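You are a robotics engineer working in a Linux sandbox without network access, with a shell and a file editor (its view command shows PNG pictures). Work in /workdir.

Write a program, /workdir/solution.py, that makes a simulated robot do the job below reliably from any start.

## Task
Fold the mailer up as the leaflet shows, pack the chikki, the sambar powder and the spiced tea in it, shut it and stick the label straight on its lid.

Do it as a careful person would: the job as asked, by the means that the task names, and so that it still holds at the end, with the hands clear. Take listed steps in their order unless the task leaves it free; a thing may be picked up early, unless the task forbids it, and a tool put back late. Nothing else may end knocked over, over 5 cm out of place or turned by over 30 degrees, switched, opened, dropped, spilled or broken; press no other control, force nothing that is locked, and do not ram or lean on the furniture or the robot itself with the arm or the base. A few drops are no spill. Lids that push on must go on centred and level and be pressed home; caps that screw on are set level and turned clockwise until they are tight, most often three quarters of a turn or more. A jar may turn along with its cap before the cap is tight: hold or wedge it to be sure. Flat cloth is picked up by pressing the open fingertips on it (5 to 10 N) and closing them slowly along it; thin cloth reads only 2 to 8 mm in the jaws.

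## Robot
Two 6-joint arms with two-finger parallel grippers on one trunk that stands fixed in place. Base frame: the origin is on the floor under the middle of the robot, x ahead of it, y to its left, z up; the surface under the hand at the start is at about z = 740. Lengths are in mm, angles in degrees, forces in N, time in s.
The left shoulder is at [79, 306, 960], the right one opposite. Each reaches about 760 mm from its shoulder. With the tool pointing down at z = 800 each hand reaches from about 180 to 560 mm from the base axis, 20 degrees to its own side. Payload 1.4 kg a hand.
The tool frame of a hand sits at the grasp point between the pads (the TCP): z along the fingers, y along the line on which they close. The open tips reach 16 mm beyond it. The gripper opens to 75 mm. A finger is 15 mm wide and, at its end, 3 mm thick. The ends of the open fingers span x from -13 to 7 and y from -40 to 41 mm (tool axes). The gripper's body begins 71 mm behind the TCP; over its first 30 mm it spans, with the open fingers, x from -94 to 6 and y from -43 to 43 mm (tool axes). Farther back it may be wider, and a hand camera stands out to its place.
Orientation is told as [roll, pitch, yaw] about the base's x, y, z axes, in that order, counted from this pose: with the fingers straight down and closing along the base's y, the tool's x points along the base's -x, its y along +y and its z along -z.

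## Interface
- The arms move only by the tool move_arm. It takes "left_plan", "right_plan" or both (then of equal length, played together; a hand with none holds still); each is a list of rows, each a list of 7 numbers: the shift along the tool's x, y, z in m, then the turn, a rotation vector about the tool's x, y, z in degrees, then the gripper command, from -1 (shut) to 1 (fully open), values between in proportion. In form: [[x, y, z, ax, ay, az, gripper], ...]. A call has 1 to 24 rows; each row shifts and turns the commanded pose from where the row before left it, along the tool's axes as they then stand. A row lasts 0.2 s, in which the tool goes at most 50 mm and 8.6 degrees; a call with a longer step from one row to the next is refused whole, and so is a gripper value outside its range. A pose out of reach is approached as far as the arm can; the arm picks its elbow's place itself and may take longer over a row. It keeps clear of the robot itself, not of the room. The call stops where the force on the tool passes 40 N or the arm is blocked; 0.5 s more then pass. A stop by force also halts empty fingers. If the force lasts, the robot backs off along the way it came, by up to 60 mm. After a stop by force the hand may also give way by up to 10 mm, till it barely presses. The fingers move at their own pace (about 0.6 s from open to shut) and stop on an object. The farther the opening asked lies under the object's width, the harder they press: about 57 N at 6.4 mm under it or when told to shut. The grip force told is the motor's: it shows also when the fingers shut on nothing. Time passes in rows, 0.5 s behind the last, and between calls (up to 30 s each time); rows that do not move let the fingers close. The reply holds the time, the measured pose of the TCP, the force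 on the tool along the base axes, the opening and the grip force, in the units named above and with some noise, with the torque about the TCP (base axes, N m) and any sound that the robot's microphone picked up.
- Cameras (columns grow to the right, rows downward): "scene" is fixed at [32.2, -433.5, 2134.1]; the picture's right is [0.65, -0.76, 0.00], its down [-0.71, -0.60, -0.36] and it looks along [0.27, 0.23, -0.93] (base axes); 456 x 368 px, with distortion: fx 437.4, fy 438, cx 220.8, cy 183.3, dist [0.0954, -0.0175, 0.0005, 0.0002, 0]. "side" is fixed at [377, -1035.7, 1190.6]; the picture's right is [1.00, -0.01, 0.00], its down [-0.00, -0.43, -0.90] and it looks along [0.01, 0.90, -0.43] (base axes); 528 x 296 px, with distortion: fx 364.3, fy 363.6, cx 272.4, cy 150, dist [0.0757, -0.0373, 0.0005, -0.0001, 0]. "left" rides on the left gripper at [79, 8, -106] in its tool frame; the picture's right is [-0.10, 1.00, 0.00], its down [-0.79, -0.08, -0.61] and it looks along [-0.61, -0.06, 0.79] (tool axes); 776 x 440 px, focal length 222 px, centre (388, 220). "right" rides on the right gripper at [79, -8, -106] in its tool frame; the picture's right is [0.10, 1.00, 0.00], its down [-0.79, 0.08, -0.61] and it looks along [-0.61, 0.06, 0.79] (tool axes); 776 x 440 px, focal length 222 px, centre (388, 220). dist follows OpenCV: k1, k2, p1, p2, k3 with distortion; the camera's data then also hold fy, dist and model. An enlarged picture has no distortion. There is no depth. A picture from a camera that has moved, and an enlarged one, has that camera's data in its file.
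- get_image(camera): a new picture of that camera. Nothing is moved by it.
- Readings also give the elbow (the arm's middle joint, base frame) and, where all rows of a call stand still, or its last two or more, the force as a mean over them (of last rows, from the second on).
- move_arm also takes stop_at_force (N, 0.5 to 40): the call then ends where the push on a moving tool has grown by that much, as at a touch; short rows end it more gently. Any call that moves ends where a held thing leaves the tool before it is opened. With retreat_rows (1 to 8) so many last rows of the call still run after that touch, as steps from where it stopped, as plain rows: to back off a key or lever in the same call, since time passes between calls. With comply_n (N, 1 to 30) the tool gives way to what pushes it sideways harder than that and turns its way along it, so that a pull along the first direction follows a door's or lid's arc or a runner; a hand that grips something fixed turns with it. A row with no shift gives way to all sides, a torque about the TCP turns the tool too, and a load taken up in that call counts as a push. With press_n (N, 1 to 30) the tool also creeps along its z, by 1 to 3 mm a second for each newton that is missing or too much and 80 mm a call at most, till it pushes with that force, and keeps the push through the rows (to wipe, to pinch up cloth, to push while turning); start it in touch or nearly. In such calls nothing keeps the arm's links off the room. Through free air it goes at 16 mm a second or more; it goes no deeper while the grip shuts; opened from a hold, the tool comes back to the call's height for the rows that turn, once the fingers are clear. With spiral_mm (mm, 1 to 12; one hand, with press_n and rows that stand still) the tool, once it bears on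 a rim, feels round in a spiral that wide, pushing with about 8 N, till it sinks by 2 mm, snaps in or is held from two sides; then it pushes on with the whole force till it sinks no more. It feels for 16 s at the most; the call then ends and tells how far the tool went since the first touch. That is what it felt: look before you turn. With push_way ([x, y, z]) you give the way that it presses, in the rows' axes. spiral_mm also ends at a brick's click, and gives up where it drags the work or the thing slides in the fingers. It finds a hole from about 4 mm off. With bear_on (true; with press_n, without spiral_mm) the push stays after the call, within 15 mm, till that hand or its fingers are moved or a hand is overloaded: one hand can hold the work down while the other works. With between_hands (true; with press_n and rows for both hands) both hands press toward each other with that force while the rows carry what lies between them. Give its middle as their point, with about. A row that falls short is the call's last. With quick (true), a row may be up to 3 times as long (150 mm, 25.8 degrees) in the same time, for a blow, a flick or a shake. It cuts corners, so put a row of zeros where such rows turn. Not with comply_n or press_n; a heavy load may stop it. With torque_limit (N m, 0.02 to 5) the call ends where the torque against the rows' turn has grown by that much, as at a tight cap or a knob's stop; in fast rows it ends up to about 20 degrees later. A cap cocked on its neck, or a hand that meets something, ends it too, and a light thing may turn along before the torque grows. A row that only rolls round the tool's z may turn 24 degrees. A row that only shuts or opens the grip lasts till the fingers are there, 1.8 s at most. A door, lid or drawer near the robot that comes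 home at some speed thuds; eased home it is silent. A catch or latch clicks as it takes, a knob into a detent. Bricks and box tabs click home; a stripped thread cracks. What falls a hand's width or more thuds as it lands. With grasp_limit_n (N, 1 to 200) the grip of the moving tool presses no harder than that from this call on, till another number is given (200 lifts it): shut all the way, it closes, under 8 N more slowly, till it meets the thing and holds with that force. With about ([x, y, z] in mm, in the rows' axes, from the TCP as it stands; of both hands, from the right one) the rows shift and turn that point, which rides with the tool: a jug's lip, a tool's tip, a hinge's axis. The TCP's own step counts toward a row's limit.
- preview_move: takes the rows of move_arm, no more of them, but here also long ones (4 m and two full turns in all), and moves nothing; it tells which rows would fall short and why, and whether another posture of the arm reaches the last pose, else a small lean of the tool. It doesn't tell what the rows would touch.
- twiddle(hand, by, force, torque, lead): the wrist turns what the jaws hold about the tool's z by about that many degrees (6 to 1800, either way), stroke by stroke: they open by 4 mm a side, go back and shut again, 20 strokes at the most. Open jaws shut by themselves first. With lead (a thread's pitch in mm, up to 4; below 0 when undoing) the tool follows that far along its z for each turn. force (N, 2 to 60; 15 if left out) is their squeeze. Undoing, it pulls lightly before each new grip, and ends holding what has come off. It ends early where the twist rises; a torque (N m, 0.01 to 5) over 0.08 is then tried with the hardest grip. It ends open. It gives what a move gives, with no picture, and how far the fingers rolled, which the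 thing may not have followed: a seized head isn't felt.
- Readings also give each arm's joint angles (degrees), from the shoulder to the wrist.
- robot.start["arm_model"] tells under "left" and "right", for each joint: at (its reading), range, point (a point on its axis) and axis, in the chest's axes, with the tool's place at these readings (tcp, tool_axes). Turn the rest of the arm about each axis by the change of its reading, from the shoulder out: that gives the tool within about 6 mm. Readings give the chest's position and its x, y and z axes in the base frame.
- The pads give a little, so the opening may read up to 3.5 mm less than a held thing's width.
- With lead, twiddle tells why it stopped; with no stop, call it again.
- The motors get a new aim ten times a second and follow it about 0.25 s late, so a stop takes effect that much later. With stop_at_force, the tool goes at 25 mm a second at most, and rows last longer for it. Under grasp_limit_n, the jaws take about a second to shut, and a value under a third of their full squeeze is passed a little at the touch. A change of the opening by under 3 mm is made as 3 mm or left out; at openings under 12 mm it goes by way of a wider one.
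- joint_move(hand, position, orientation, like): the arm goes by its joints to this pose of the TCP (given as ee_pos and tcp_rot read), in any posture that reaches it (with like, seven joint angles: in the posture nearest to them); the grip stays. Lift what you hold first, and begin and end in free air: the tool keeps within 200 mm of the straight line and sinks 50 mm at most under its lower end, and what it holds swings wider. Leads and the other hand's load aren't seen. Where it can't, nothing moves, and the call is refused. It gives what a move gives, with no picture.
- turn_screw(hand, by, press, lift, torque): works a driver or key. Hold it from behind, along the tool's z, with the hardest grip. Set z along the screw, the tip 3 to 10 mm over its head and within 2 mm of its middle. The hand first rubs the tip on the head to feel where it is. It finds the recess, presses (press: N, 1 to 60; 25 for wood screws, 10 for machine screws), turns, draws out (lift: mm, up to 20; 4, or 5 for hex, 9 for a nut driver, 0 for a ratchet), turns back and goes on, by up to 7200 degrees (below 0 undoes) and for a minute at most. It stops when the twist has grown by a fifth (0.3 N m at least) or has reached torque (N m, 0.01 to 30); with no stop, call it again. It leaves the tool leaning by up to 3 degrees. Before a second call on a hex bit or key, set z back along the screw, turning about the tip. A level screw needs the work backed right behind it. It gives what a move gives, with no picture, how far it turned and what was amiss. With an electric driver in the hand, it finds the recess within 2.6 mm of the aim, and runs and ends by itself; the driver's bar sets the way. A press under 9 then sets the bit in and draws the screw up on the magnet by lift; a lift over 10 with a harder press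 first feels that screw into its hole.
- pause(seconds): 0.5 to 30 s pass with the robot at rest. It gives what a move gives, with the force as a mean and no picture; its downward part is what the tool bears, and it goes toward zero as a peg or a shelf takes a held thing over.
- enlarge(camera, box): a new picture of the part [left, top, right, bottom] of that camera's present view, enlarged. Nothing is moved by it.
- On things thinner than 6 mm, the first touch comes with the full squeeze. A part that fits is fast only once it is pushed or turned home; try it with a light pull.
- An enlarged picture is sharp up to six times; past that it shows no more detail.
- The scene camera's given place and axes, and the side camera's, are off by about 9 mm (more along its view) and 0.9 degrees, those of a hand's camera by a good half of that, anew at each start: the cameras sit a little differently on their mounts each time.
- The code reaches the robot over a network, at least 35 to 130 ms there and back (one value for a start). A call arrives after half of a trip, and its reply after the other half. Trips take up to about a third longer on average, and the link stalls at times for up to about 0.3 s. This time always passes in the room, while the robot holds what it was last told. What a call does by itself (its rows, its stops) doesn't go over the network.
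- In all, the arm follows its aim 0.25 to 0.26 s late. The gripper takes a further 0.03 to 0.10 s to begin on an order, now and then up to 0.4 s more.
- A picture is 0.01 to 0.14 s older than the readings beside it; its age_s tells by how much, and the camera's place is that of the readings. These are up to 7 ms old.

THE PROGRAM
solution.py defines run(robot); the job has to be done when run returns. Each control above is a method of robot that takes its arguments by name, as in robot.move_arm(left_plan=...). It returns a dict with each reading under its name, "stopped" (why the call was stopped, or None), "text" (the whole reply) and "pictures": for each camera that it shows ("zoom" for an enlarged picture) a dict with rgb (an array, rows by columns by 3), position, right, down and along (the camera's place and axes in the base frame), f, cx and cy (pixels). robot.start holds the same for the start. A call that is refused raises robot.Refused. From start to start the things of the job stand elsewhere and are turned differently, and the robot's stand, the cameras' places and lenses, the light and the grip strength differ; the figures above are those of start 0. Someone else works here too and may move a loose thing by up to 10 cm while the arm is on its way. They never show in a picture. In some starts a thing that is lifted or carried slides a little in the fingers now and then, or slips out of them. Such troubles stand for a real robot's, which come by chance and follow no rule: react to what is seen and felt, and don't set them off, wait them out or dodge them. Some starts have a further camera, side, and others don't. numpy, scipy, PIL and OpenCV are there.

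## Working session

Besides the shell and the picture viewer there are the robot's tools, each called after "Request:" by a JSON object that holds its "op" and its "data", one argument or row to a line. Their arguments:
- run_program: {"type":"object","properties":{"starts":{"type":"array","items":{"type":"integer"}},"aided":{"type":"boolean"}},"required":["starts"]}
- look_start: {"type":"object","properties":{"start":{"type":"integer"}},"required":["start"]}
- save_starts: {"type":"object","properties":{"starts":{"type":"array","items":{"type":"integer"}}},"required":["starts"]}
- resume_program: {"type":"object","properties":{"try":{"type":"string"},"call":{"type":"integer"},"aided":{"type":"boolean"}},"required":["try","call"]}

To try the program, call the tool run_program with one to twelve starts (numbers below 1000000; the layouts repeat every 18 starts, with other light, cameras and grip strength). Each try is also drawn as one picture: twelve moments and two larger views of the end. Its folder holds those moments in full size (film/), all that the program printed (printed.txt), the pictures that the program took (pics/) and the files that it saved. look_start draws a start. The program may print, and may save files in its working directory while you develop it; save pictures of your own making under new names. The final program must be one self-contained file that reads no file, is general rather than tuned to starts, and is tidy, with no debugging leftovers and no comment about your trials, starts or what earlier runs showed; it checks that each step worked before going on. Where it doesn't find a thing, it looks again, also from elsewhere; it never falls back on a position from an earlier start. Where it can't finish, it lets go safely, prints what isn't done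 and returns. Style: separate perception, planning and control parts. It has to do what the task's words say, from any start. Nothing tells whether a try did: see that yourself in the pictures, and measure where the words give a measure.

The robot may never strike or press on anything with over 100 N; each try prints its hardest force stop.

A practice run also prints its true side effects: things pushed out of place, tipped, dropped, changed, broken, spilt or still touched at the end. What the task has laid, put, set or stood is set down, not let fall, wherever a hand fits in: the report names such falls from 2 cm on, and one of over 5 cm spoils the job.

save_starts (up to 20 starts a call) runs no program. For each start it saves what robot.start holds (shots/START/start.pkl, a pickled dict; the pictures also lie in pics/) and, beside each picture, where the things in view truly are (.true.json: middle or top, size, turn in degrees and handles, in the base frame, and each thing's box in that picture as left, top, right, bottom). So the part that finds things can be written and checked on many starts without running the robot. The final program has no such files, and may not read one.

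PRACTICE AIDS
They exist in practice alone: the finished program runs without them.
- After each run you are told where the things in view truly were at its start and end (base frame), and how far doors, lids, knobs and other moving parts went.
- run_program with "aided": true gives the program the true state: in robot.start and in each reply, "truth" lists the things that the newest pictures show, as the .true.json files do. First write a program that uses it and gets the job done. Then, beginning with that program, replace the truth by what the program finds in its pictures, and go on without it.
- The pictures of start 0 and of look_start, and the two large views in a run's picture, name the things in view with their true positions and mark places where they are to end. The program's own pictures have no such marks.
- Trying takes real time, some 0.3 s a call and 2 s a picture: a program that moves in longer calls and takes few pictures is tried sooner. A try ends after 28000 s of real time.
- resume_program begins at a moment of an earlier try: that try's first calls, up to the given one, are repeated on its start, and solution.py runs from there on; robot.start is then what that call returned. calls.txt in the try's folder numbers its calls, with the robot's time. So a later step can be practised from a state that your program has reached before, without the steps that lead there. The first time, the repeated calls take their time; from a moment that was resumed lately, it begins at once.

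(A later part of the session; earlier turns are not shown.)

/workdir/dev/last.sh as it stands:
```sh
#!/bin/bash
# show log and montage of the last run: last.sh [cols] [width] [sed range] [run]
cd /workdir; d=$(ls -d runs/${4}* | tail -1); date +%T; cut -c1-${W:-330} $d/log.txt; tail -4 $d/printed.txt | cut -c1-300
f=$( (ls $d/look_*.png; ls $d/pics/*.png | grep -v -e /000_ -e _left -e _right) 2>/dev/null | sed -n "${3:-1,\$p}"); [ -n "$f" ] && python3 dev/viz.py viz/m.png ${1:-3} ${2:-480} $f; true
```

```bash
cd /workdir; W=200 dev/last.sh 3 480 99; python3 dev/viz.py viz/m.png 4 400 $(ls runs/079*/pics/*.png | tail -12)
```

```text
14:43:03
best label r (-15, 45, -1) 1.19 1.49reach 1.44reach 2.26reach 1.19front
#486 at r err [ 0.7  0.7 -1.6] rot [-0.1 -0.1 -0.1] off [-0.3  1.7  1.6] F [ 0.2 -3.6  1.9] g26.6 T[345, 22, 741] y-93.0 t0 w-=92 lid=91 flap=88 back=91
#488 shut r err [ 0.1  4.5 13. ] rot [ 2.3  0.2 -0.8] off [-0.3  1.7  1.6] F [ 1.1 -4.5  3.1] g0.3 T[345, 22, 741] y-93.0 t0 w-=92 lid=91 flap=88 back=91
#491 10 r err [0.5 2.8 3.9] rot [ 0.6  0.  -0.7] off [-0.3  1.7  1.6] F [ 0.5 -0.2 -1.8] g0.3 T[345, 22, 741] y-93.0 t0 w-=92 lid=91 flap=88 back=91
{'name': 'label', 'centre': [551.0, -309.0, 826.0], 'size': [60.0, 90.0, 0.0], 'yaw': -74.0, 'tilt': 0, 'foot_top_z': [815.0, 836.0]}
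#493 25 r err [0.1 1.7 1.9] rot [ 0.1 -0.1 -0.3] off [-0.3  1.7  1.6] F [-0.1  0.5 -2.5] g0.3 T[345, 22, 741] y-93.0 t0 w-=92 lid=91 flap=88 back=91
{'name': 'label', 'centre': [553.0, -309.0, 832.0], 'size': [60.0, 90.0, 0.0], 'yaw': -74.0, 'tilt': 25, 'foot_top_z': [815.0, 849.0]}
#495 45 r err [-1.1  2.4  1.3] rot [ 0.2 -0.1 -0.1] off [-0.3  1.7  1.6] F [ 1.9 -3.7  0.4] g0.3 T[345, 22, 741] y-93.0 t0 w-=92 lid=91 flap=88 back=91
{'name': 'label', 'centre': [557.0, -308.0, 842.0], 'size': [60.0, 90.0, 0.0], 'yaw': -74.0, 'tilt': 37, 'foot_top_z': [815.0, 870.0]}
#497 70 r err [-1.1  2.5  2.9] rot [ 0.2 -0.1 -0.1] off [-0.3  1.7  1.6] F [ 0.7  0.1 -1.5] g0.3 T[345, 22, 741] y-93.0 t0 w-=92 lid=91 flap=88 back=91
{'name': 'label', 'centre': [550.0, -309.0, 862.0], 'size': [60.0, 90.0, 0.0], 'yaw': -74.0, 'tilt': 50, 'foot_top_z': [828.0, 896.0]}
  DESYNC right [-17.1   9.2   2.6  -1.3  -3.4  -0.4]
{'name': 'label', 'centre': [335.0, -11.0, 858.0], 'size': [60.0, 90.0, 0.0], 'yaw': -95.0, 'tilt': 49, 'foot_top_z': [823.0, 892.0]}
#503 pic left T[345, 22, 741] y-93.0 t0 w-=92 lid=91 flap=88 w+=89
{'name': 'label', 'centre': [335.0, -11.0, 858.0], 'size': [60.0, 90.0, 0.0], 'yaw': -95.0, 'tilt': 49, 'foot_top_z': [823.0, 892.0]}
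== #505  E[347.1  18.7 738.7 -92.7] back=92 lid=90 flap=94 w+=89 w-=93sed: -e expression #1, char 2: missing command
```

View /workdir/viz/m.png

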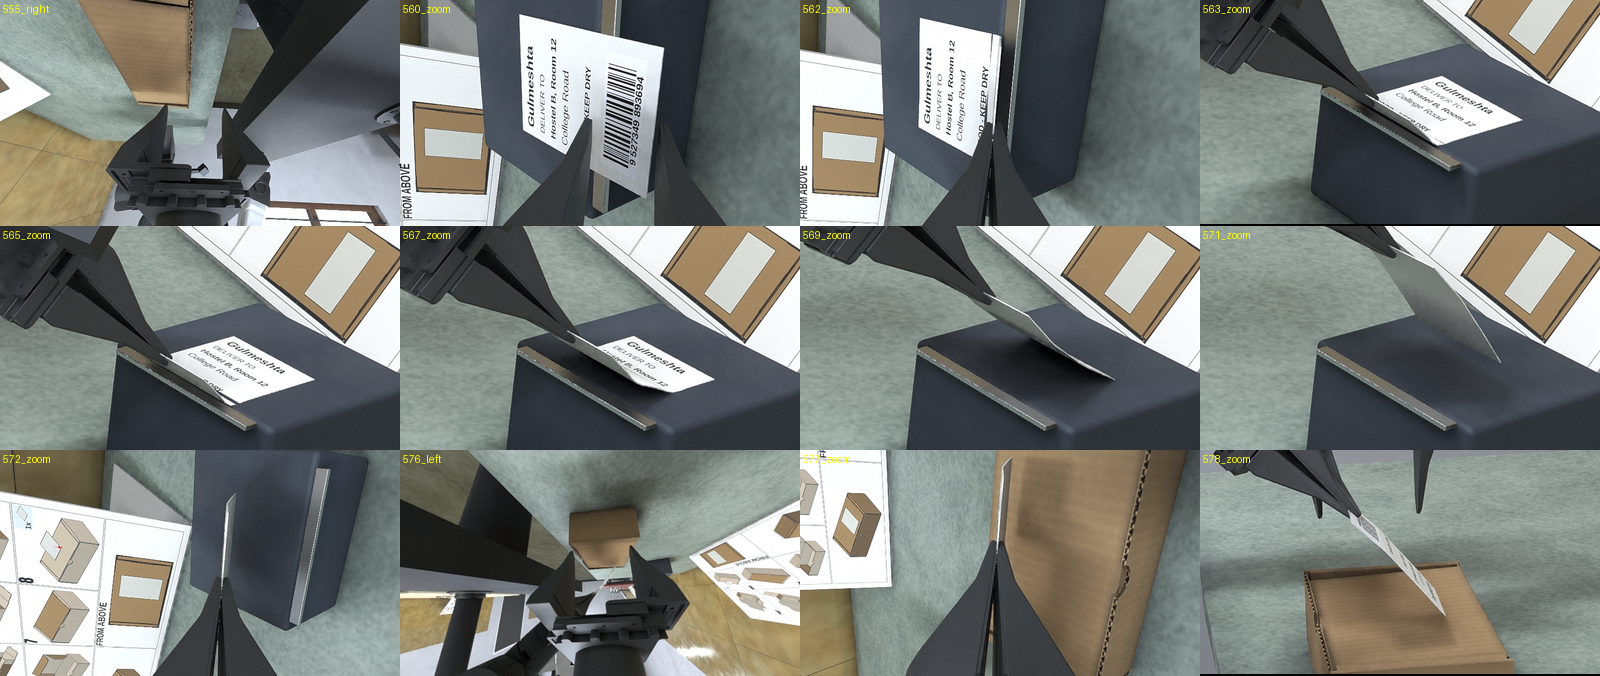

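```bash
cd /workdir; ls; wc -l parts/* dev/*; cat build.sh dev/mk.sh dev/last.sh
```

```text
build.sh
dev
log.txt
parts
parts_v1
pics
runs
shots
solution.py
start0
viz
   113 parts/10_geometry.py
    77 parts/15_mailer.py
   113 parts/20_kinematics.py
    49 parts/25_shapes.py
    94 parts/30_camera.py
   101 parts/32_sketch.py
   171 parts/34_belief.py
   160 parts/40_room.py
   151 parts/50_control.py
    27 dev/base0.py
    51 dev/cal1.py
    24 dev/cal2.py
    38 dev/cal3.py
    24 dev/cal4.py
    36 dev/e1.py
     4 dev/e2.py
    56 dev/exp_common.py
   182 dev/h.py
    43 dev/kin.py
    16 dev/lag.py
     4 dev/last.sh
     7 dev/mk.sh
     8 dev/mkstart.py
    13 dev/off.py
   531 dev/ops.py
   190 dev/ops_old.py
    27 dev/p1.py
    11 dev/p2.py
    11 dev/p3.py
     5 dev/p4.py
     1 dev/s10.py
     1 dev/state.py
     9 dev/stiff.py
    27 dev/t1.py
    13 dev/t2.py
    13 dev/t3.py
    13 dev/t4.py
    13 dev/t5.py
     9 dev/t6.py
    22 dev/t7.py
     8 dev/t8.py
    12 dev/t9.py
     8 dev/truth.py
    25 dev/viz.py
  2511 total
#!/bin/bash
# usage: build.sh [extra files appended]
cd /workdir; cat parts/*.py "$@" > solution.py; python3 -c "import ast;ast.parse(open('solution.py').read())"
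#!/bin/bash
# mk.sh run call : build for a resume at that checkpoint ; mk.sh : build for a fresh start
cd /workdir
if [ -n "$1" ]; then python3 -c "
import base64,glob
f=glob.glob('runs/$1*/state_$2.pkl')[0]; open('dev/state.py','w').write('STATE=%r\n'%base64.b64encode(open(f,'rb').read()))"; ./build.sh dev/state.py dev/h.py dev/ops.py dev/e2.py
else ./build.sh dev/h.py dev/ops.py dev/e2.py; fi
#!/bin/bash
# show log and montage of the last run: last.sh [cols] [width] [sed range] [run]
cd /workdir; d=$(ls -d runs/${4}* | tail -1); date +%T; cut -c1-${W:-330} $d/log.txt; tail -4 $d/printed.txt | cut -c1-300
f=$( (ls $d/look_*.png; ls $d/pics/*.png | grep -v -e /000_ -e _left -e _right) 2>/dev/null | sed -n "${3:-1,\$p}"); [ -n "$f" ] && python3 dev/viz.py viz/m.png ${1:-3} ${2:-480} $f; true
```

```bash
cd /workdir; cat parts/10_geometry* parts/15_mailer* parts/20_kin* parts/25_shapes*
```

```text
import itertools

import cv2
import numpy as np

# ============================================================================
# Geometry: poses are 4 x 4 matrices, lengths mm, angles degrees
# ============================================================================

EX, EY, EZ = np.eye(3)
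FINGERS_DOWN = np.diag([-1.0, 1.0, -1.0])


def vec(*values):
    return np.array(values, float)


def unit(v):
    return v / np.linalg.norm(v)


def cross(a, b):
    return vec(a[1] * b[2] - a[2] * b[1], a[2] * b[0] - a[0] * b[2], a[0] * b[1] - a[1] * b[0])


def sind(angle):
    return np.sin(np.radians(angle))


def cosd(angle):
    return np.cos(np.radians(angle))


def wrap(angle, period=360.0):
    return (angle + period / 2) % period - period / 2


def rot(turn):
    """Rotation matrix of a rotation vector."""
    return cv2.Rodrigues(np.radians(np.asarray(turn, float)))[0]


def turn_of(rotation):
    """Rotation vector of a rotation matrix."""
    skew = vec(rotation[2, 1] - rotation[1, 2], rotation[0, 2] - rotation[2, 0], rotation[1, 0] - rotation[0, 1]) / 2
    sine, cosine = np.linalg.norm(skew), (np.trace(rotation) - 1) / 2
    if cosine < -0.99:
        return np.degrees(cv2.Rodrigues(np.ascontiguousarray(rotation))[0].ravel())
    return np.degrees(skew * (np.arctan2(sine, cosine) / sine if sine > 1e-9 else 1.0))


def pose(position=(0, 0, 0), rotation=np.eye(3)):
    result = np.zeros(rotation.shape[:-2] + (4, 4))
    result[..., :3, :3], result[..., :3, 3], result[..., 3, 3] = rotation, position, 1
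    return result


def nudge(six):
    """Pose of a shift and a rotation vector."""
    return pose(six[:3], rot(six[3:6]))


def inverse(frame):
    return pose(-frame[:3, 3] @ frame[:3, :3], frame[:3, :3].T)


def apply(frame, points):
    return np.asarray(points, float) @ frame[:3, :3].T + frame[:3, 3]


def turned(point, turn):
    """Pose that turns about an axis through a point."""
    rotation = rot(turn)
    return pose(point - rotation @ point, rotation)


def difference(a, b):
    """Shift and turn from pose a to pose b, along a's axes."""
    step = inverse(a) @ b
    return np.r_[step[:3, 3], turn_of(step[:3, :3])]


def blend(a, b, part):
    return a @ nudge(difference(a, b) * part)


def shifted(frame, shift):
    return pose(shift) @ frame


def heading(direction):
    return np.degrees(np.arctan2(direction[1], direction[0]))


def dot(a, b):
    return (a * b).sum(-1)


def units(vectors):
    return vectors / (np.linalg.norm(vectors, axis=-1, keepdims=True) + 1e-9)


def step(value, low, high):
    return np.clip((value - low) / (high - low), 0, 1)


def tool_axes(pointing, closing):
    """The tool's rotation with the fingers pointing one way and closing as nearly along another as can be."""
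    z = unit(np.array(pointing, float))
    y = unit(closing - z * (z @ closing))
    return np.stack([cross(y, z), y, z], 1)


# ============================================================================
# The mailer: x along its length, y toward the lid, z up from the table
# ============================================================================

CARD = 3.0
SIDES = (1, -1)


class Panel:
    """A panel of the flat blank: its parent, a point of its crease, the way out from there, and its outline."""

    def __init__(self, parent, crease, out, outline):
        self.parent, self.crease, self.out = parent, vec(*crease, CARD / 2), vec(*out, 0)
        self.axis, self.outline = cross(self.out, EZ), np.array(outline, float)

    def bend(self, angle):
        return turned(self.crease, self.axis * angle)


def mirrored(half, axis):
    """An outline from one half of it."""
    flip = vec(-1, 1) if axis == 0 else vec(1, -1)
    return list(half) + [point * flip for point in np.array(half, float)[::-1]]


def make_panels():
    notch = [(11 * cosd(a), -121.3 + 11 * sind(a)) for a in (0, 36, 72)]
    corner = [(60.3 + 22 * cosd(a), 271.8 + 22 * sind(a)) for a in (0, 30, 60, 90)]
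    ear = np.array([(94.8, 62), (146, 62), (150, 66), (150, 103.5), (125, 117.7), (94.8, 120)])
    wing = np.array([(87, 124), (103.5, 129.7), (114, 137), (125, 149.5), (135, 163), (140.8, 173.5), (140.8, 211.5),
                     (87, 230.5)])
    panels = {
        "base": Panel(None, (0, 59), (0, -1), mirrored([(98.2, -59), (98.2, 59)], 0)),
        "front": Panel("base", (0, -59), (0, -1), mirrored([(94.8, -59), (94.8, -121.3)] + notch, 0)),
        "back": Panel("base", (0, 59), (0, 1), mirrored([(94.8, 59), (94.8, 121.7)], 0)),
        "lid": Panel("back", (0, 121.7), (0, 1), mirrored([(87, 121.7), (87, 236.6)], 0)),
        "flap": Panel("lid", (0, 236.6), (0, 1), mirrored([(82.3, 236.6)] + corner, 0)),
    }
    for s in SIDES:
        def strip(parent, half):
            return Panel(parent, (s * half[0][0], 0), (s, 0), mirrored([(s * x, y) for x, y in half], 1))

        panels["front ear", s] = Panel("front", (s * 94.8, -91), (s, 0), ear * (s, -1))
        panels["back ear", s] = Panel("back", (s * 94.8, 91), (s, 0), ear * (s, 1))
        panels["wing", s] = Panel("lid", (s * 87, 177), (s, 0), wing * (s, 1))
        panels["outer", s] = strip("base", [(98.2, 60.3), (161.2, 60.3)])
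        panels["top", s] = strip(("outer", s), [(161.2, 56.4), (168.1, 56.4)])
        panels["inner", s] = strip(("top", s), [(168.1, 56.2), (229.5, 52.5), (229.5, 42), (232, 42), (232, 20),
                                                (229.5, 20)])
    return panels


PANELS = make_panels()
NAMES = list(PANELS)
SLOTS = [np.array([(89.3, 19), (94.5, 19), (94.5, 43), (89.3, 43)]) * (s, t) for s in SIDES for t in SIDES]


def placed(name, angles):
    """The pose that takes a panel from the flat blank to where these crease angles put it.

    The base has an angle, too: the weight of the lid can tip it up about its back crease.
    """
    panel = PANELS[name]
    bend = panel.bend(angles.get(name, 0.0))
    return bend if panel.parent is None else placed(panel.parent, angles) @ bend


def all_placed(angles):
    frames = {None: np.eye(4)}
    for name, panel in PANELS.items():
        frames[name] = frames[panel.parent] @ panel.bend(angles.get(name, 0.0))
    return np.array([frames[name] for name in NAMES])


def hangs_on(name, other):
    return name is not None and (name == other or hangs_on(PANELS[name].parent, other))

# ============================================================================
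# The arms' kinematics
# ============================================================================

class Linkage:
    """Closed-form kinematics of one arm, with its measures from the robot's arm model.

    The six angles are: swing, shoulder, elbow, wrist pitch, wrist yaw, roll.
    """

    LIMITS = np.array([[-140, 140], [-88, 118], [2, 175], [-88, 88], [-88, 88], [-118, 118]], float)

    def __init__(self, model, chest):
        used = [i for i, (low, high) in enumerate(model["range"]) if high > low]
        point, axis = np.array(model["point"])[used] + chest, np.array(model["axis"])[used]
        tcp, (tool_x, _, tool_z) = np.array(model["tcp"]) + chest, np.array(model["tool_axes"])
        self.foot = vec(point[0, 0], point[0, 1], point[1, 2])
        self.offset = np.linalg.norm(point[1, :2] - point[0, :2])
        self.upper = np.linalg.norm(point[2] - point[1])
        self.fore = np.linalg.norm(point[3] - point[2])
        bend = np.arccos(unit(point[2] - point[1]) @ unit(point[3] - point[2]))
        self.crank = model["at"][used[2]] - np.degrees(bend)
        wrist = point[4] - axis[4] * ((point[4] - point[3]) @ axis[4])
        self.wrist = np.linalg.norm(wrist - point[3])
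        self.tool = vec((tcp - wrist) @ tool_x, 0, (tcp - wrist) @ tool_z)

    def chain(self, q):
        """For one posture or many: the TCP's pose, and a point and the axis of each joint."""
        swing, shoulder_angle, elbow_angle, pitch, yaw, roll = q.T[..., None]
        out, side = EX * cosd(swing) + EY * sind(swing), EY * cosd(swing) - EX * sind(swing)
        fore, pitch = shoulder_angle + elbow_angle - self.crank, shoulder_angle + elbow_angle + pitch - 90
        ahead, above = out * cosd(pitch) - EZ * sind(pitch), out * sind(pitch) + EZ * cosd(pitch)
        shoulder = self.foot + self.offset * out
        elbow = shoulder + self.upper * (out * sind(shoulder_angle) + EZ * cosd(shoulder_angle))
        knuckle = elbow + self.fore * (out * sind(fore) + EZ * cosd(fore))
        wrist = knuckle + self.wrist * ahead
        z, across = ahead * cosd(yaw) + side * sind(yaw), side * cosd(yaw) - ahead * sind(yaw)
        axes = np.stack([across * sind(roll) - above * cosd(roll), across * cosd(roll) + above * sind(roll), z], -1)
        points = np.stack([self.foot + 0 * out, shoulder, elbow, knuckle, wrist, wrist], -2)
        return pose(wrist + axes @ self.tool, axes), points, np.stack([EZ + 0 * out, side, side, side, above, z], -2)

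    def forward(self, q):
        return self.chain(q)[0]

    def solve(self, tcp):
        """For one pose or many: the joint angles, and how far the arm is from being stretched out."""
        x, y, z, place = (tcp[..., :3, column] for column in range(4))
        reach = (place - tcp[..., :3, :3] @ self.tool - self.foot).T
        swing = heading(reach)
        out = np.multiply.outer(cosd(swing), EX) + np.multiply.outer(sind(swing), EY)
        pitch = heading((dot(z, out), -z[..., 2]))
        above = (out.T * sind(pitch)).T + np.multiply.outer(cosd(pitch), EZ)
        u = np.hypot(reach[0], reach[1]) - self.offset - self.wrist * cosd(pitch)
        v = reach[2] + self.wrist * sind(pitch)
        cosine = (u * u + v * v - self.upper ** 2 - self.fore ** 2) / (2 * self.upper * self.fore)
        bend = np.degrees(np.arccos(np.clip(cosine, -1, 1)))
        shoulder = heading((v, u)) - heading((self.upper + self.fore * cosd(bend), self.fore * sind(bend)))
        elbow = bend + self.crank
        yaw = np.degrees(np.arcsin(np.clip(z[..., 1] * cosd(swing) - z[..., 0] * sind(swing), -1, 1)))
        roll = heading((-dot(x, above), dot(y, above)))
        q = np.stack([swing, shoulder, elbow, pitch + 90 - shoulder - elbow, yaw, roll], -1)
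        return q, self.upper + self.fore - np.hypot(u, v)


class Errors:
    """How an arm and its camera truly differ from their readings."""

    # joint zeros, the foot's pose, sag per metre of lever, the camera's pose on the hand, the last posture's own part
    SPREAD = np.r_[1, 1, 1, 2.5, 2.5, 3, [4] * 3, [0.7] * 3, [1.5] * 4, [6] * 3, [0.6] * 3, [0.25] * 3, [0.6] * 3]
    LOCAL = slice(22, 28)

    def __init__(self, linkage, mount):
        self.linkage, self.mount, self.values = linkage, mount, np.zeros(len(self.SPREAD))
        self.posture = np.zeros(6)

    def likeness(self, q):
        """How much of what was seen at the last posture holds at this one."""
        return np.exp(-((q - self.posture) ** 2).sum(-1) / (2 * 45 ** 2))

    def joint_error(self, q):
        tcp, points, axes = self.linkage.chain(q)
        lever = (tcp[..., :3, :] @ vec(-40, 0, -110, 1))[..., None, :] - points
        torque = (lever[..., 0] * axes[..., 1] - lever[..., 1] * axes[..., 0]) / 1000
        local = np.multiply.outer(self.likeness(q), self.values[self.LOCAL])
        return self.values[:6] + np.r_[0, self.values[12:16], 0] * torque + local

    def foot_error(self):
        return pose(self.values[6:9]) @ turned(self.linkage.foot, self.values[9:12])

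    def true_tcp(self, q):
        return self.foot_error() @ self.linkage.forward(q + self.joint_error(q))

    def true_mount(self):
        return pose(self.mount[:3, 3] + self.values[16:19], rot(self.values[19:22]) @ self.mount[:3, :3])

    def reading_for(self, tcp):
        """The joint readings at which the TCP truly has this pose, and their distance from a limit."""
        q, slack = self.linkage.solve(inverse(self.foot_error()) @ tcp)
        q = q - self.joint_error(q)
        limits = self.linkage.LIMITS
        return q, np.minimum(slack / 2 + 1, np.minimum(q - limits[:, 0], limits[:, 1] - q).min(-1))


def read_pose(position, angles):
    """Pose of a position and [roll, pitch, yaw] as the robot tells them."""
    return pose(position, rot(EZ * angles[2]) @ rot(EY * angles[1]) @ rot(EX * angles[0]) @ FINGERS_DOWN)


def told_angles(tcp):
    r = tcp[:3, :3] @ FINGERS_DOWN
    return [heading((r[2, 2], r[2, 1])), heading((np.hypot(r[0, 0], r[1, 0]), -r[2, 0])), heading(r[:, 0])]


# ============================================================================
# The room that a hand takes up, as balls in its tool frame
# ============================================================================

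def make_hand_balls():
    """Rows of x, y, z, radius and the side (0 for the body) that a ball moves to as the jaws open."""
    balls = []
    for back in (2, 6, 11, 17, 24, 32, 41, 51, 62):
        radius = np.interp(back, (0, 20, 40, 55, 68), (3, 9, 15, 20, 25)) / 2
        heel = np.interp(back, (0, 20, 40, 55, 68), (-8, -23, -45, -68, -95))
        for x in np.linspace(7 - radius, heel + radius, 2 + int((7 - heel) / (2.2 * radius + 3))):
            balls += [(x, s * radius, 16 - back, radius, s) for s in SIDES]
    balls += [(x, y, -73, 13, 0) for x in (-7, -32, -57, -82) for y in (-37, -12, 12, 37)]
    balls += [(-44, 0, z, 33, 0) for z in (-105, -135, -165, -195)]
    balls += [(x, 0, z, 11, 0) for x, z in ((0, -125), (20, -128), (40, -131), (62, -131))]
    return np.array(balls + [(88, 0, -118, 22, 0)], float)


HAND_BALLS = make_hand_balls()
RADII = np.r_[HAND_BALLS[:, 3], 33, 33, 33, 42, 38, 36, 36, 36, 38, 45]
STOUT = RADII > 4


def hand_balls(gap):
    return HAND_BALLS[:, :3] + np.outer(HAND_BALLS[:, 4], EY) * gap / 2


def arm_balls(errors, q, gap):
    """For one posture or many: the centres of balls (of RADII) that cover a hand, its wrist and its forearm."""
    tcp, points, axes = errors.linkage.chain(q + errors.joint_error(q))
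    elbow, knuckle, wrist, above = points[..., 2, :], points[..., 3, :], points[..., 4, :], axes[..., 4, :]
    links = [wrist + above * 35, wrist + above * 65, (wrist + knuckle) / 2 + above * 45]
    links += [knuckle + (elbow - knuckle) * part for part in (0, 0.15, 0.3, 0.45, 0.6, 0.8, 1)]
    hand = hand_balls(gap) @ np.swapaxes(tcp[..., :3, :3], -1, -2) + tcp[..., None, :3, 3]
    return apply(errors.foot_error(), np.concatenate([hand, np.stack(links, -2)], -2))


def arm_distance(points, balls):
    """How far points lie from an arm in one posture or several; the slim ends of its fingers are left out."""
    centres, flat = balls[..., STOUT, :].reshape(-1, 3), points.reshape(-1, 3)
    least = np.full(len(flat), np.inf, np.float32)
    x, y, z = np.float32(flat.T)
    for (a, b, c), radius in zip(np.float32(centres), itertools.cycle(np.float32(RADII[STOUT]))):
        np.minimum(least, np.sqrt((x - a) ** 2 + (y - b) ** 2 + (z - c) ** 2) - radius, out=least)
    return least.reshape(points.shape[:-1])


def arm_gap(a, b):
    return (arm_distance(a, b) - RADII).min()
```

```bash
cd /workdir; cat parts/30_camera* parts/32_sketch* parts/34_belief*
```

```text
# ============================================================================
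# Perception: pictures
# ============================================================================

TINT_OVER_TABLE = vec(0.22, 0.19)  # log(R/G) and log(G/B) of the card, less those of the table


def camera_pose(picture):
    axes = np.stack([picture["right"], picture["down"], picture["along"]], 1)
    u, _, vt = np.linalg.svd(axes)
    return pose(picture["position"], u @ vt)


def tint(colours):
    logs = np.log(np.asarray(colours, np.float32) + 4)
    return logs[..., :2] - logs[..., 1:]


class View:
    """One picture; points are given in its camera's frame."""

    def __init__(self, picture):
        self.rgb = cv2.GaussianBlur(picture["rgb"].astype(np.float32), (0, 0), 0.6)
        self.f, self.centre = picture["f"], vec(picture["cx"], picture["cy"]) - 0.5
        self.size = vec(*self.rgb.shape[1::-1])
        self.robot_depth = np.full(self.rgb.shape[:2], 1e4, np.float32)
        self.card = vec(150, 128, 98)

    def project(self, points):
        return points[..., :2] / np.maximum(points[..., 2:], 1) * self.f + self.centre

    def rays(self, pixels):
        return np.concatenate([(pixels - self.centre) / self.f, np.ones_like(pixels[..., :1])], -1)

    def at(self, pixels, image=None, how=cv2.INTER_LINEAR):
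        image = self.rgb if image is None else image
        grid = pixels.reshape(max(len(pixels), 1), -1, 2).astype(np.float32)
        found = cv2.remap(image, grid, None, how, borderMode=cv2.BORDER_REPLICATE) if pixels.size else np.zeros(0)
        return found.reshape(pixels.shape[:-1] + image.shape[2:])

    def hide(self, centres, radii):
        """Marks what these balls of the robot cover."""
        for index in np.argsort(-centres[:, 2]):
            centre, radius = centres[index], radii[index] + 2
            if centre[2] > radius:
                pixel = self.project(centre)
                width = radius * self.f / centre[2]
                axes = int(width * np.linalg.norm(centre) / centre[2] + 2), int(width + 2)
                if np.abs(pixel).max() < 5000:
                    cv2.ellipse(self.robot_depth, (int(pixel[0]), int(pixel[1])), axes, heading(centre), 0, 360,
                                float(centre[2] - radius), -1)

    def shows(self, points, border=4):
        pixels = self.project(points)
        inside = (pixels > border).all(-1) & (pixels < self.size - 1 - border).all(-1) & (points[..., 2] > 25)
        return inside & (self.at(pixels, self.robot_depth, cv2.INTER_NEAREST) > points[..., 2])

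    def cardness(self, colours):
        """From 0 to 1: how much colours look like the card, lit or shaded."""
        off, way = tint(colours) - tint(self.card), unit(TINT_OVER_TABLE)
        along, across = off @ way, off @ vec(-way[1], way[0])
        return (step(along, -0.2, -0.09) * step(along, 0.6, 0.4) * step(np.abs(across), 0.26, 0.13)
                * step(colours.sum(-1) / self.card.sum(), 0.1, 0.25))

    def learn_card(self, colours):
        """Takes the card's colour from samples that are mostly of card."""
        for _ in range(2):
            chosen = colours[self.cardness(colours) > 0.3]
            if len(chosen) > 20:
                bright = chosen.sum(1) >= np.percentile(chosen.sum(1), 40)
                self.card = np.median(chosen[bright], 0).astype(float)

    def edges(self, pixels, normals, reach, bare, count=4):
        """Offsets and strengths of the places along each normal where card ends; bare: no card lies beyond."""
        offsets = np.arange(-2 * int(reach) - 6, 2 * int(reach) + 7) / 2
        line = pixels[:, None] + normals[:, None] * offsets[:, None]
        beside = (normals[:, ::-1] * (1.4, -1.4))[:, None]
        colours = (self.at(line - beside) + self.at(line) + self.at(line + beside)) / 3
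        relative = colours / self.card
        shade, hue = relative.mean(-1), 1.5 * (relative[..., 0] - relative[..., 2])
        fall, change = shade[:, 3:-7] - shade[:, 7:-3], hue[:, 3:-7] - hue[:, 7:-3]
        size = np.hypot(fall, np.maximum(change, 0))
        before, middle, after = size[:, :-2], size[:, 1:-1], size[:, 2:]
        within, beyond = colours[:, 1:-11], colours[:, 11:-1]
        strength = ((middle > before) & (middle >= after)) * self.cardness(within)
        strength *= step(middle / (shade[:, 1:-11] + 0.3), 0.06, 0.22)
        unchanged = self.cardness(beyond) * step(fall[:, 1:-1] / (shade[:, 1:-11] + 0.3), 0.25, 0.05)
        strength *= 1 - unchanged * np.where(bare, 0.85, 0.3)[:, None]
        place = offsets[6:-6] + 0.25 * (after - before) / np.maximum(2 * middle - before - after, 1e-6).clip(
            np.abs(after - before))
        best = np.argsort(-strength * (1 - 0.5 * np.abs(offsets[6:-6]) / reach), 1)[:, :count]
        return np.take_along_axis(place, best, 1), np.take_along_axis(strength, best, 1)


# ============================================================================
# Perception: the mailer as a camera would see it
# ============================================================================

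class Blank:
    """The flat blank as a map of its panels, and points along its cut edges and creases."""

    CORNER, SCALE = vec(-240, -130), 4

    def __init__(self):
        self.map = np.full((430 * self.SCALE, 480 * self.SCALE), -1, np.int8)
        shapes = [(index, panel.outline) for index, panel in enumerate(PANELS.values())]
        for index, outline in shapes + [(-1, slot) for slot in SLOTS]:
            corners = np.round(((outline - self.CORNER) * self.SCALE - 0.5) * 8).astype(np.int32)
            cv2.fillPoly(self.map, [corners], index, shift=3)
        self.parent = np.array([NAMES.index(panel.parent or "base") for panel in PANELS.values()])
        self.lineage = np.array([[hangs_on(name, other) for other in NAMES] for name in NAMES])
        rows = np.vstack([self.rim(index, outline) for index, outline in shapes + [(0, slot) for slot in SLOTS]])
        self.points, self.out = np.c_[rows[:, :2], np.zeros(len(rows))], np.c_[rows[:, 2:4], np.zeros(len(rows))]
        self.panel, self.crease = rows[:, 4].astype(int), rows[:, 5] > 0
        grid = np.mgrid[-235:240:12, -125:295:12].reshape(2, -1).T
        self.inside = np.c_[grid, np.full(len(grid), CARD / 2)][self.panel_at(grid) >= 0]

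    def panel_at(self, points):
        cell = ((points[..., :2] - self.CORNER) * self.SCALE).clip(0, vec(*self.map.shape[::-1]) - 1).astype(int)
        return self.map[cell[..., 1], cell[..., 0]]

    def rim(self, index, outline):
        """Rows of x, y, the way out, the panel, and whether it is the panel's crease."""
        rows = []
        for a, b in zip(outline, np.roll(outline, -1, 0)):
            count = int(np.linalg.norm(b - a) / 5 + 0.4)
            for part in (np.arange(count) + 0.5) / max(count, 1):
                point, out = a + (b - a) * part, unit(b - a)[::-1] * (1, -1)
                if self.panel_at(point - 0.8 * out) != index:
                    out = -out
                beyond = self.panel_at(point + 0.8 * out)
                if beyond < 0 or beyond == self.parent[index] != index:
                    rows.append((*point, *out, index, beyond >= 0))
        return np.array(rows, float)


BLANK = Blank()


def cast(frames, eye, rays):
    """For rays from an eye: how far along each the nearest panel lies, and which it is (-1: none)."""
    origins = np.einsum("pi,pij->pj", eye - frames[:, :3, 3], frames[:, :3, :3])
    ways = rays @ frames[:, :3, :3]
    face = np.where(origins[:, 2] > CARD / 2, CARD, 0)
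    far = (face - origins[:, 2])[:, None] / (ways[..., 2] + 1e-9)
    hit = BLANK.panel_at(origins[:, None] + ways * far[..., None]) == np.arange(len(frames))[:, None]
    far = np.where(hit & (far > 0), far, np.inf)
    return far.min(0), np.where(np.isfinite(far.min(0)), far.argmin(0), -1)


class Sketch:
    """The edges of the mailer that a camera sees, and how they shift in its picture as the mailer changes."""

    def __init__(self, view, camera, angles, among=slice(None)):
        """camera: its pose in the mailer's frame."""
        self.view, frames, eye = view, all_placed(angles), camera[:3, 3]
        panel, crease = BLANK.panel[among], BLANK.crease[among]
        turn = frames[panel, :3, :3]
        points = np.einsum("nij,nj->ni", turn, BLANK.points[among]) + frames[panel, :3, 3] + turn[..., 2] * CARD / 2
        out = np.einsum("nij,nj->ni", turn, BLANK.out[among])
        outward = units(np.cross(np.cross(turn[..., 2], out), points - eye))
        outward *= np.sign(dot(outward, out))[:, None]
        facing = turn[..., 2] * np.sign(dot(eye - points, turn[..., 2]))[:, None]
        points = points + np.where(crease[:, None], outward, facing) * CARD / 2
        onward = np.einsum("nij,nj->ni", frames[BLANK.parent[panel], :3, :3], BLANK.out[among])
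        seen, slope = apply(inverse(camera), points), (outward @ camera[:3, :3])[:, :2]
        gain = view.f / np.maximum(seen[:, 2], 1) / (np.linalg.norm(slope, axis=1) + 1e-6)
        covered = [NAMES.index((ear, s)) for s in SIDES for ear in ("front ear", "back ear")
                   if angles["top", s] + angles["inner", s] > 160]
        keep = np.flatnonzero(view.shows(seen) & (~crease | (dot(onward, outward) < -0.1)) & ~np.isin(panel, covered))
        points, outward, gain = points[keep], outward[keep], gain[keep]
        aside = outward * (1.5 + 2 / gain)[:, None]
        far, hit = cast(frames, eye, np.vstack([points - aside, points + aside]) - eye)
        (far_in, far_out), (hit_in, hit_out) = far.reshape(2, -1), hit.reshape(2, -1)
        near = 1 - 7 / np.linalg.norm(points - eye, axis=1)
        good = (hit_in >= 0) & ((hit_in == panel[keep]) | (far_in > near)) & (far_out > near)
        good &= ~crease[keep] | (hit_out < 0) | (far_out > 3 - 2 * near)
        keep, points, outward, gain = keep[good], points[good], outward[good], gain[good]
        self.panel, self.bare, self.gain = panel[keep], hit_out[good] < 0, gain
        self.pixels, self.normals = view.project(seen[keep]), units(slope[keep])
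        creases = np.array([apply(frame, each.crease) for frame, each in zip(frames, PANELS.values())])
        axes = np.array([frame[:3, :3] @ each.axis for frame, each in zip(frames, PANELS.values())])
        moment = np.cross(points, outward)
        bends = (moment @ axes.T - outward @ np.cross(axes, creases).T) * BLANK.lineage[self.panel]
        self.slopes = np.c_[outward, np.radians(moment), np.radians(bends)] * gain[:, None]

    def edges(self, reach):
        return self.view.edges(self.pixels, self.normals, reach, self.bare)

    def matches(self, width=1.5):
        """From 0 to 1: how well each edge point meets an edge in the picture."""
        offsets, strengths = self.edges(2 * width + 1)
        return (strengths * np.exp(-0.5 * (offsets / width) ** 2)).max(1, initial=0)


# ============================================================================
# Perception: what is known of the mailer and of the robot's own errors
# ============================================================================

class Belief:
    """A Kalman filter over the mailer's place, its crease angles and the errors of each camera's pose."""

    PLACE, FOLDS = slice(0, 4), slice(4, 4 + len(NAMES))

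    def __init__(self, eyes):
        """eyes: for each camera an object with the values of its errors and their SPREAD."""
        spreads = [np.r_[100, 100, 6, 50, np.full(len(NAMES), 0.3)]] + [eye.SPREAD for eye in eyes]
        ends = np.cumsum([len(spread) for spread in spreads])
        self.values, self.covariance = np.zeros(ends[-1]), np.diag(np.concatenate(spreads) ** 2)
        self.values[2] = 740
        self.part = {eye: np.arange(first, last) for eye, first, last in zip(eyes, ends, ends[1:])}
        for eye, part in self.part.items():
            eye.values = self.values[part[0]:part[-1] + 1]

    @property
    def frame(self):
        return pose(self.values[:3], rot(EZ * self.values[3]))

    @property
    def angles(self):
        return dict(zip(NAMES, self.values[self.FOLDS].tolist()))

    def index(self, name):
        return self.FOLDS.start + NAMES.index(name)

    def spread(self, name):
        return np.sqrt(self.covariance[self.index(name), self.index(name)])

    def assume(self, index, value, spread):
        self.values[index] = value
        self.covariance[index], self.covariance[:, index] = 0, 0
        self.covariance[index, index] = np.square(spread)

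    def expect(self, name, angle, spread):
        self.assume(self.index(name), angle, spread)

    def loosen(self, shift=0.0, turn=0.0, folds=0.0):
        """Allows for what may have moved unseen."""
        added = np.r_[shift, shift, 0, turn, np.broadcast_to(folds, len(NAMES))] ** 2
        self.covariance[np.diag_indices(len(added))] += added

    def new_posture(self, errors, q):
        local, kept = self.part[errors][errors.LOCAL], 0.97 * errors.likeness(q)
        self.values[local] *= kept
        self.covariance[local] *= kept
        self.covariance[:, local] *= kept
        self.covariance[local, local] += (1 - kept ** 2) * errors.SPREAD[errors.LOCAL] ** 2
        errors.posture = q

    def slopes(self, measure, indices):
        """How a function of the belief changes with each of these values."""
        start = measure()
        result = np.zeros((len(start), len(self.values)))
        for index in indices:
            self.values[index] += 0.01
            result[:, index] = (measure() - start) / 0.01
            self.values[index] -= 0.01
        return result

    def observe(self, measure, seen, noise, indices):
        """Takes in that a function of the belief was seen to have this value."""
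        prior, information = self.values.copy(), np.diag(np.broadcast_to(noise, len(seen)) ** -2.0)
        for _ in range(3):
            slopes = self.slopes(measure, indices)
            across = self.covariance @ slopes.T
            surprise = seen - measure() + slopes @ (self.values - prior)
            self.values[:] = prior + across @ np.linalg.solve(slopes @ across + np.linalg.inv(information), surprise)
        self.settle(slopes, information)

    def settle(self, slopes, information):
        """Narrows the covariance by what a measurement told."""
        across = self.covariance @ slopes.T
        self.covariance -= across @ np.linalg.solve(np.eye(len(slopes)) + information @ slopes @ across,
                                                    information @ across.T)
        self.covariance = (self.covariance + self.covariance.T) / 2


class Fit:
    """Bends the belief till its sketch of the mailer lies on the edges in one picture."""

    NOISE = 2.0  # pixels; well above the scatter, since neighbouring points err alike

    def __init__(self, belief, view, eye, camera):
        """camera: a function that gives the camera's pose in the base frame as now believed."""
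        self.belief, self.view, self.camera = belief, view, camera
        self.prior = belief.values.copy()
        start = inverse(camera()) @ belief.frame
        rigid = belief.slopes(lambda: difference(start, inverse(camera()) @ belief.frame),
                              np.r_[0:4, belief.part[eye]])
        self.slopes = np.vstack([rigid, np.eye(len(self.prior))[belief.FOLDS]])
        self.across = belief.covariance @ self.slopes.T
        self.information = np.zeros((len(self.slopes),) * 2)

    def sketch(self, angles=None, among=slice(None)):
        return Sketch(self.view, inverse(self.belief.frame) @ self.camera(), angles or self.belief.angles, among)

    def learn_card(self):
        frames = all_placed(self.belief.angles)[BLANK.panel_at(BLANK.inside)]
        points = np.einsum("nij,nj->ni", frames[:, :3, :3], BLANK.inside) + frames[:, :3, 3]
        seen = apply(inverse(self.camera()) @ self.belief.frame, points)
        self.view.learn_card(self.view.at(self.view.project(seen[self.view.shows(seen)])))

    def refine(self, width=1.0, rounds=8):
        """Draws each edge point to the edges near it, the likelier the harder, while the search narrows."""
        values, spread = self.belief.values, self.slopes @ self.across
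        search, same = spread * width ** 2, np.eye(len(spread))
        for _ in range(rounds):
            sketch = self.sketch()
            if len(sketch.pixels) < 10:
                return
            slopes, start = sketch.slopes, self.slopes @ (values - self.prior)
            variance = np.minimum(dot(slopes @ search, slopes), 25 ** 2) + 0.6
            offsets, strengths = sketch.edges(min(2.5 * np.sqrt(variance.max()) + 2, 60))
            change = start
            for _ in range(3):
                misses = offsets - (slopes @ (change - start))[:, None]
                chances = strengths * np.exp(-0.5 * misses ** 2 / variance[:, None])
                total = chances.sum(1) + 1e-9
                targets = dot(chances, offsets) / total + slopes @ start
                weights = total / (total + 0.15) * np.minimum(total, 1) ** 0.3 / (self.NOISE ** 2 + 2 * variance)
                self.information = slopes.T @ (slopes * weights[:, None])
                pull = np.linalg.solve(same + self.information @ spread, slopes.T @ (weights * targets))
                change = spread @ pull
            values[:] = self.prior + self.across @ pull
            search = 0.35 * search + 0.65 * width * np.linalg.solve(same + spread @ self.information, spread)

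    def locate(self, yaws, reach):
        """Moves the believed mailer to where its outline best covers the card-coloured part of the table."""
        belief, cell = self.belief, 6
        frame, camera = belief.frame, self.camera()
        count = int(reach / cell) + 60
        ground = np.mgrid[-count:count + 1, -count:count + 1].transpose(1, 2, 0) * cell + frame[:2, 3]
        seen = apply(inverse(camera), np.dstack([ground, np.full(ground.shape[:2], frame[2, 3])]))
        evidence = (self.view.cardness(self.view.at(self.view.project(seen))) - 0.5) * self.view.shows(seen)
        frames, found = all_placed(belief.angles), []
        for yaw in yaws:
            shadow = np.zeros((121, 121), np.uint8)
            for place, panel in zip(frames, PANELS.values()):
                corners = apply(pose(frame[:3, 3], rot(EZ * yaw)) @ place, np.insert(panel.outline, 2, CARD, 1))
                rays = corners - camera[:3, 3]
                cast_on = camera[:3, 3] + rays * (frame[2, 3] - camera[2, 3]) / np.minimum(rays[:, 2:], -20)
                cv2.fillPoly(shadow, [np.int32((cast_on - frame[:3, 3])[:, 1::-1] / cell + 60.5)], 1)
            pattern = 2 * np.float32(shadow) - cv2.dilate(shadow, np.ones((11, 11)))
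            _, score, _, where = cv2.minMaxLoc(cv2.matchTemplate(np.float32(evidence), pattern, cv2.TM_CCORR))
            found.append((score, *ground[where[1] + 60, where[0] + 60], yaw))
        return max(found)[1:]

    def scan(self, name, candidates):
        """The crease angle among these at which most of the edges that it moves are met."""
        among = BLANK.lineage[BLANK.panel, NAMES.index(name)]
        scores = [(self.sketch({**self.belief.angles, name: angle}, among).matches(2.5) - 0.4).sum()
                  for angle in candidates]
        return candidates[int(np.argmax(scores))], max(scores)

    def quality(self):
        """The share of the edge points in view that meet an edge, and their number."""
        matches = self.sketch().matches()
        return matches.sum() / (len(matches) + 5), len(matches)

    def accept(self):
        self.belief.settle(self.slopes, self.information)

    def reject(self):
        self.belief.values[:] = self.prior
```

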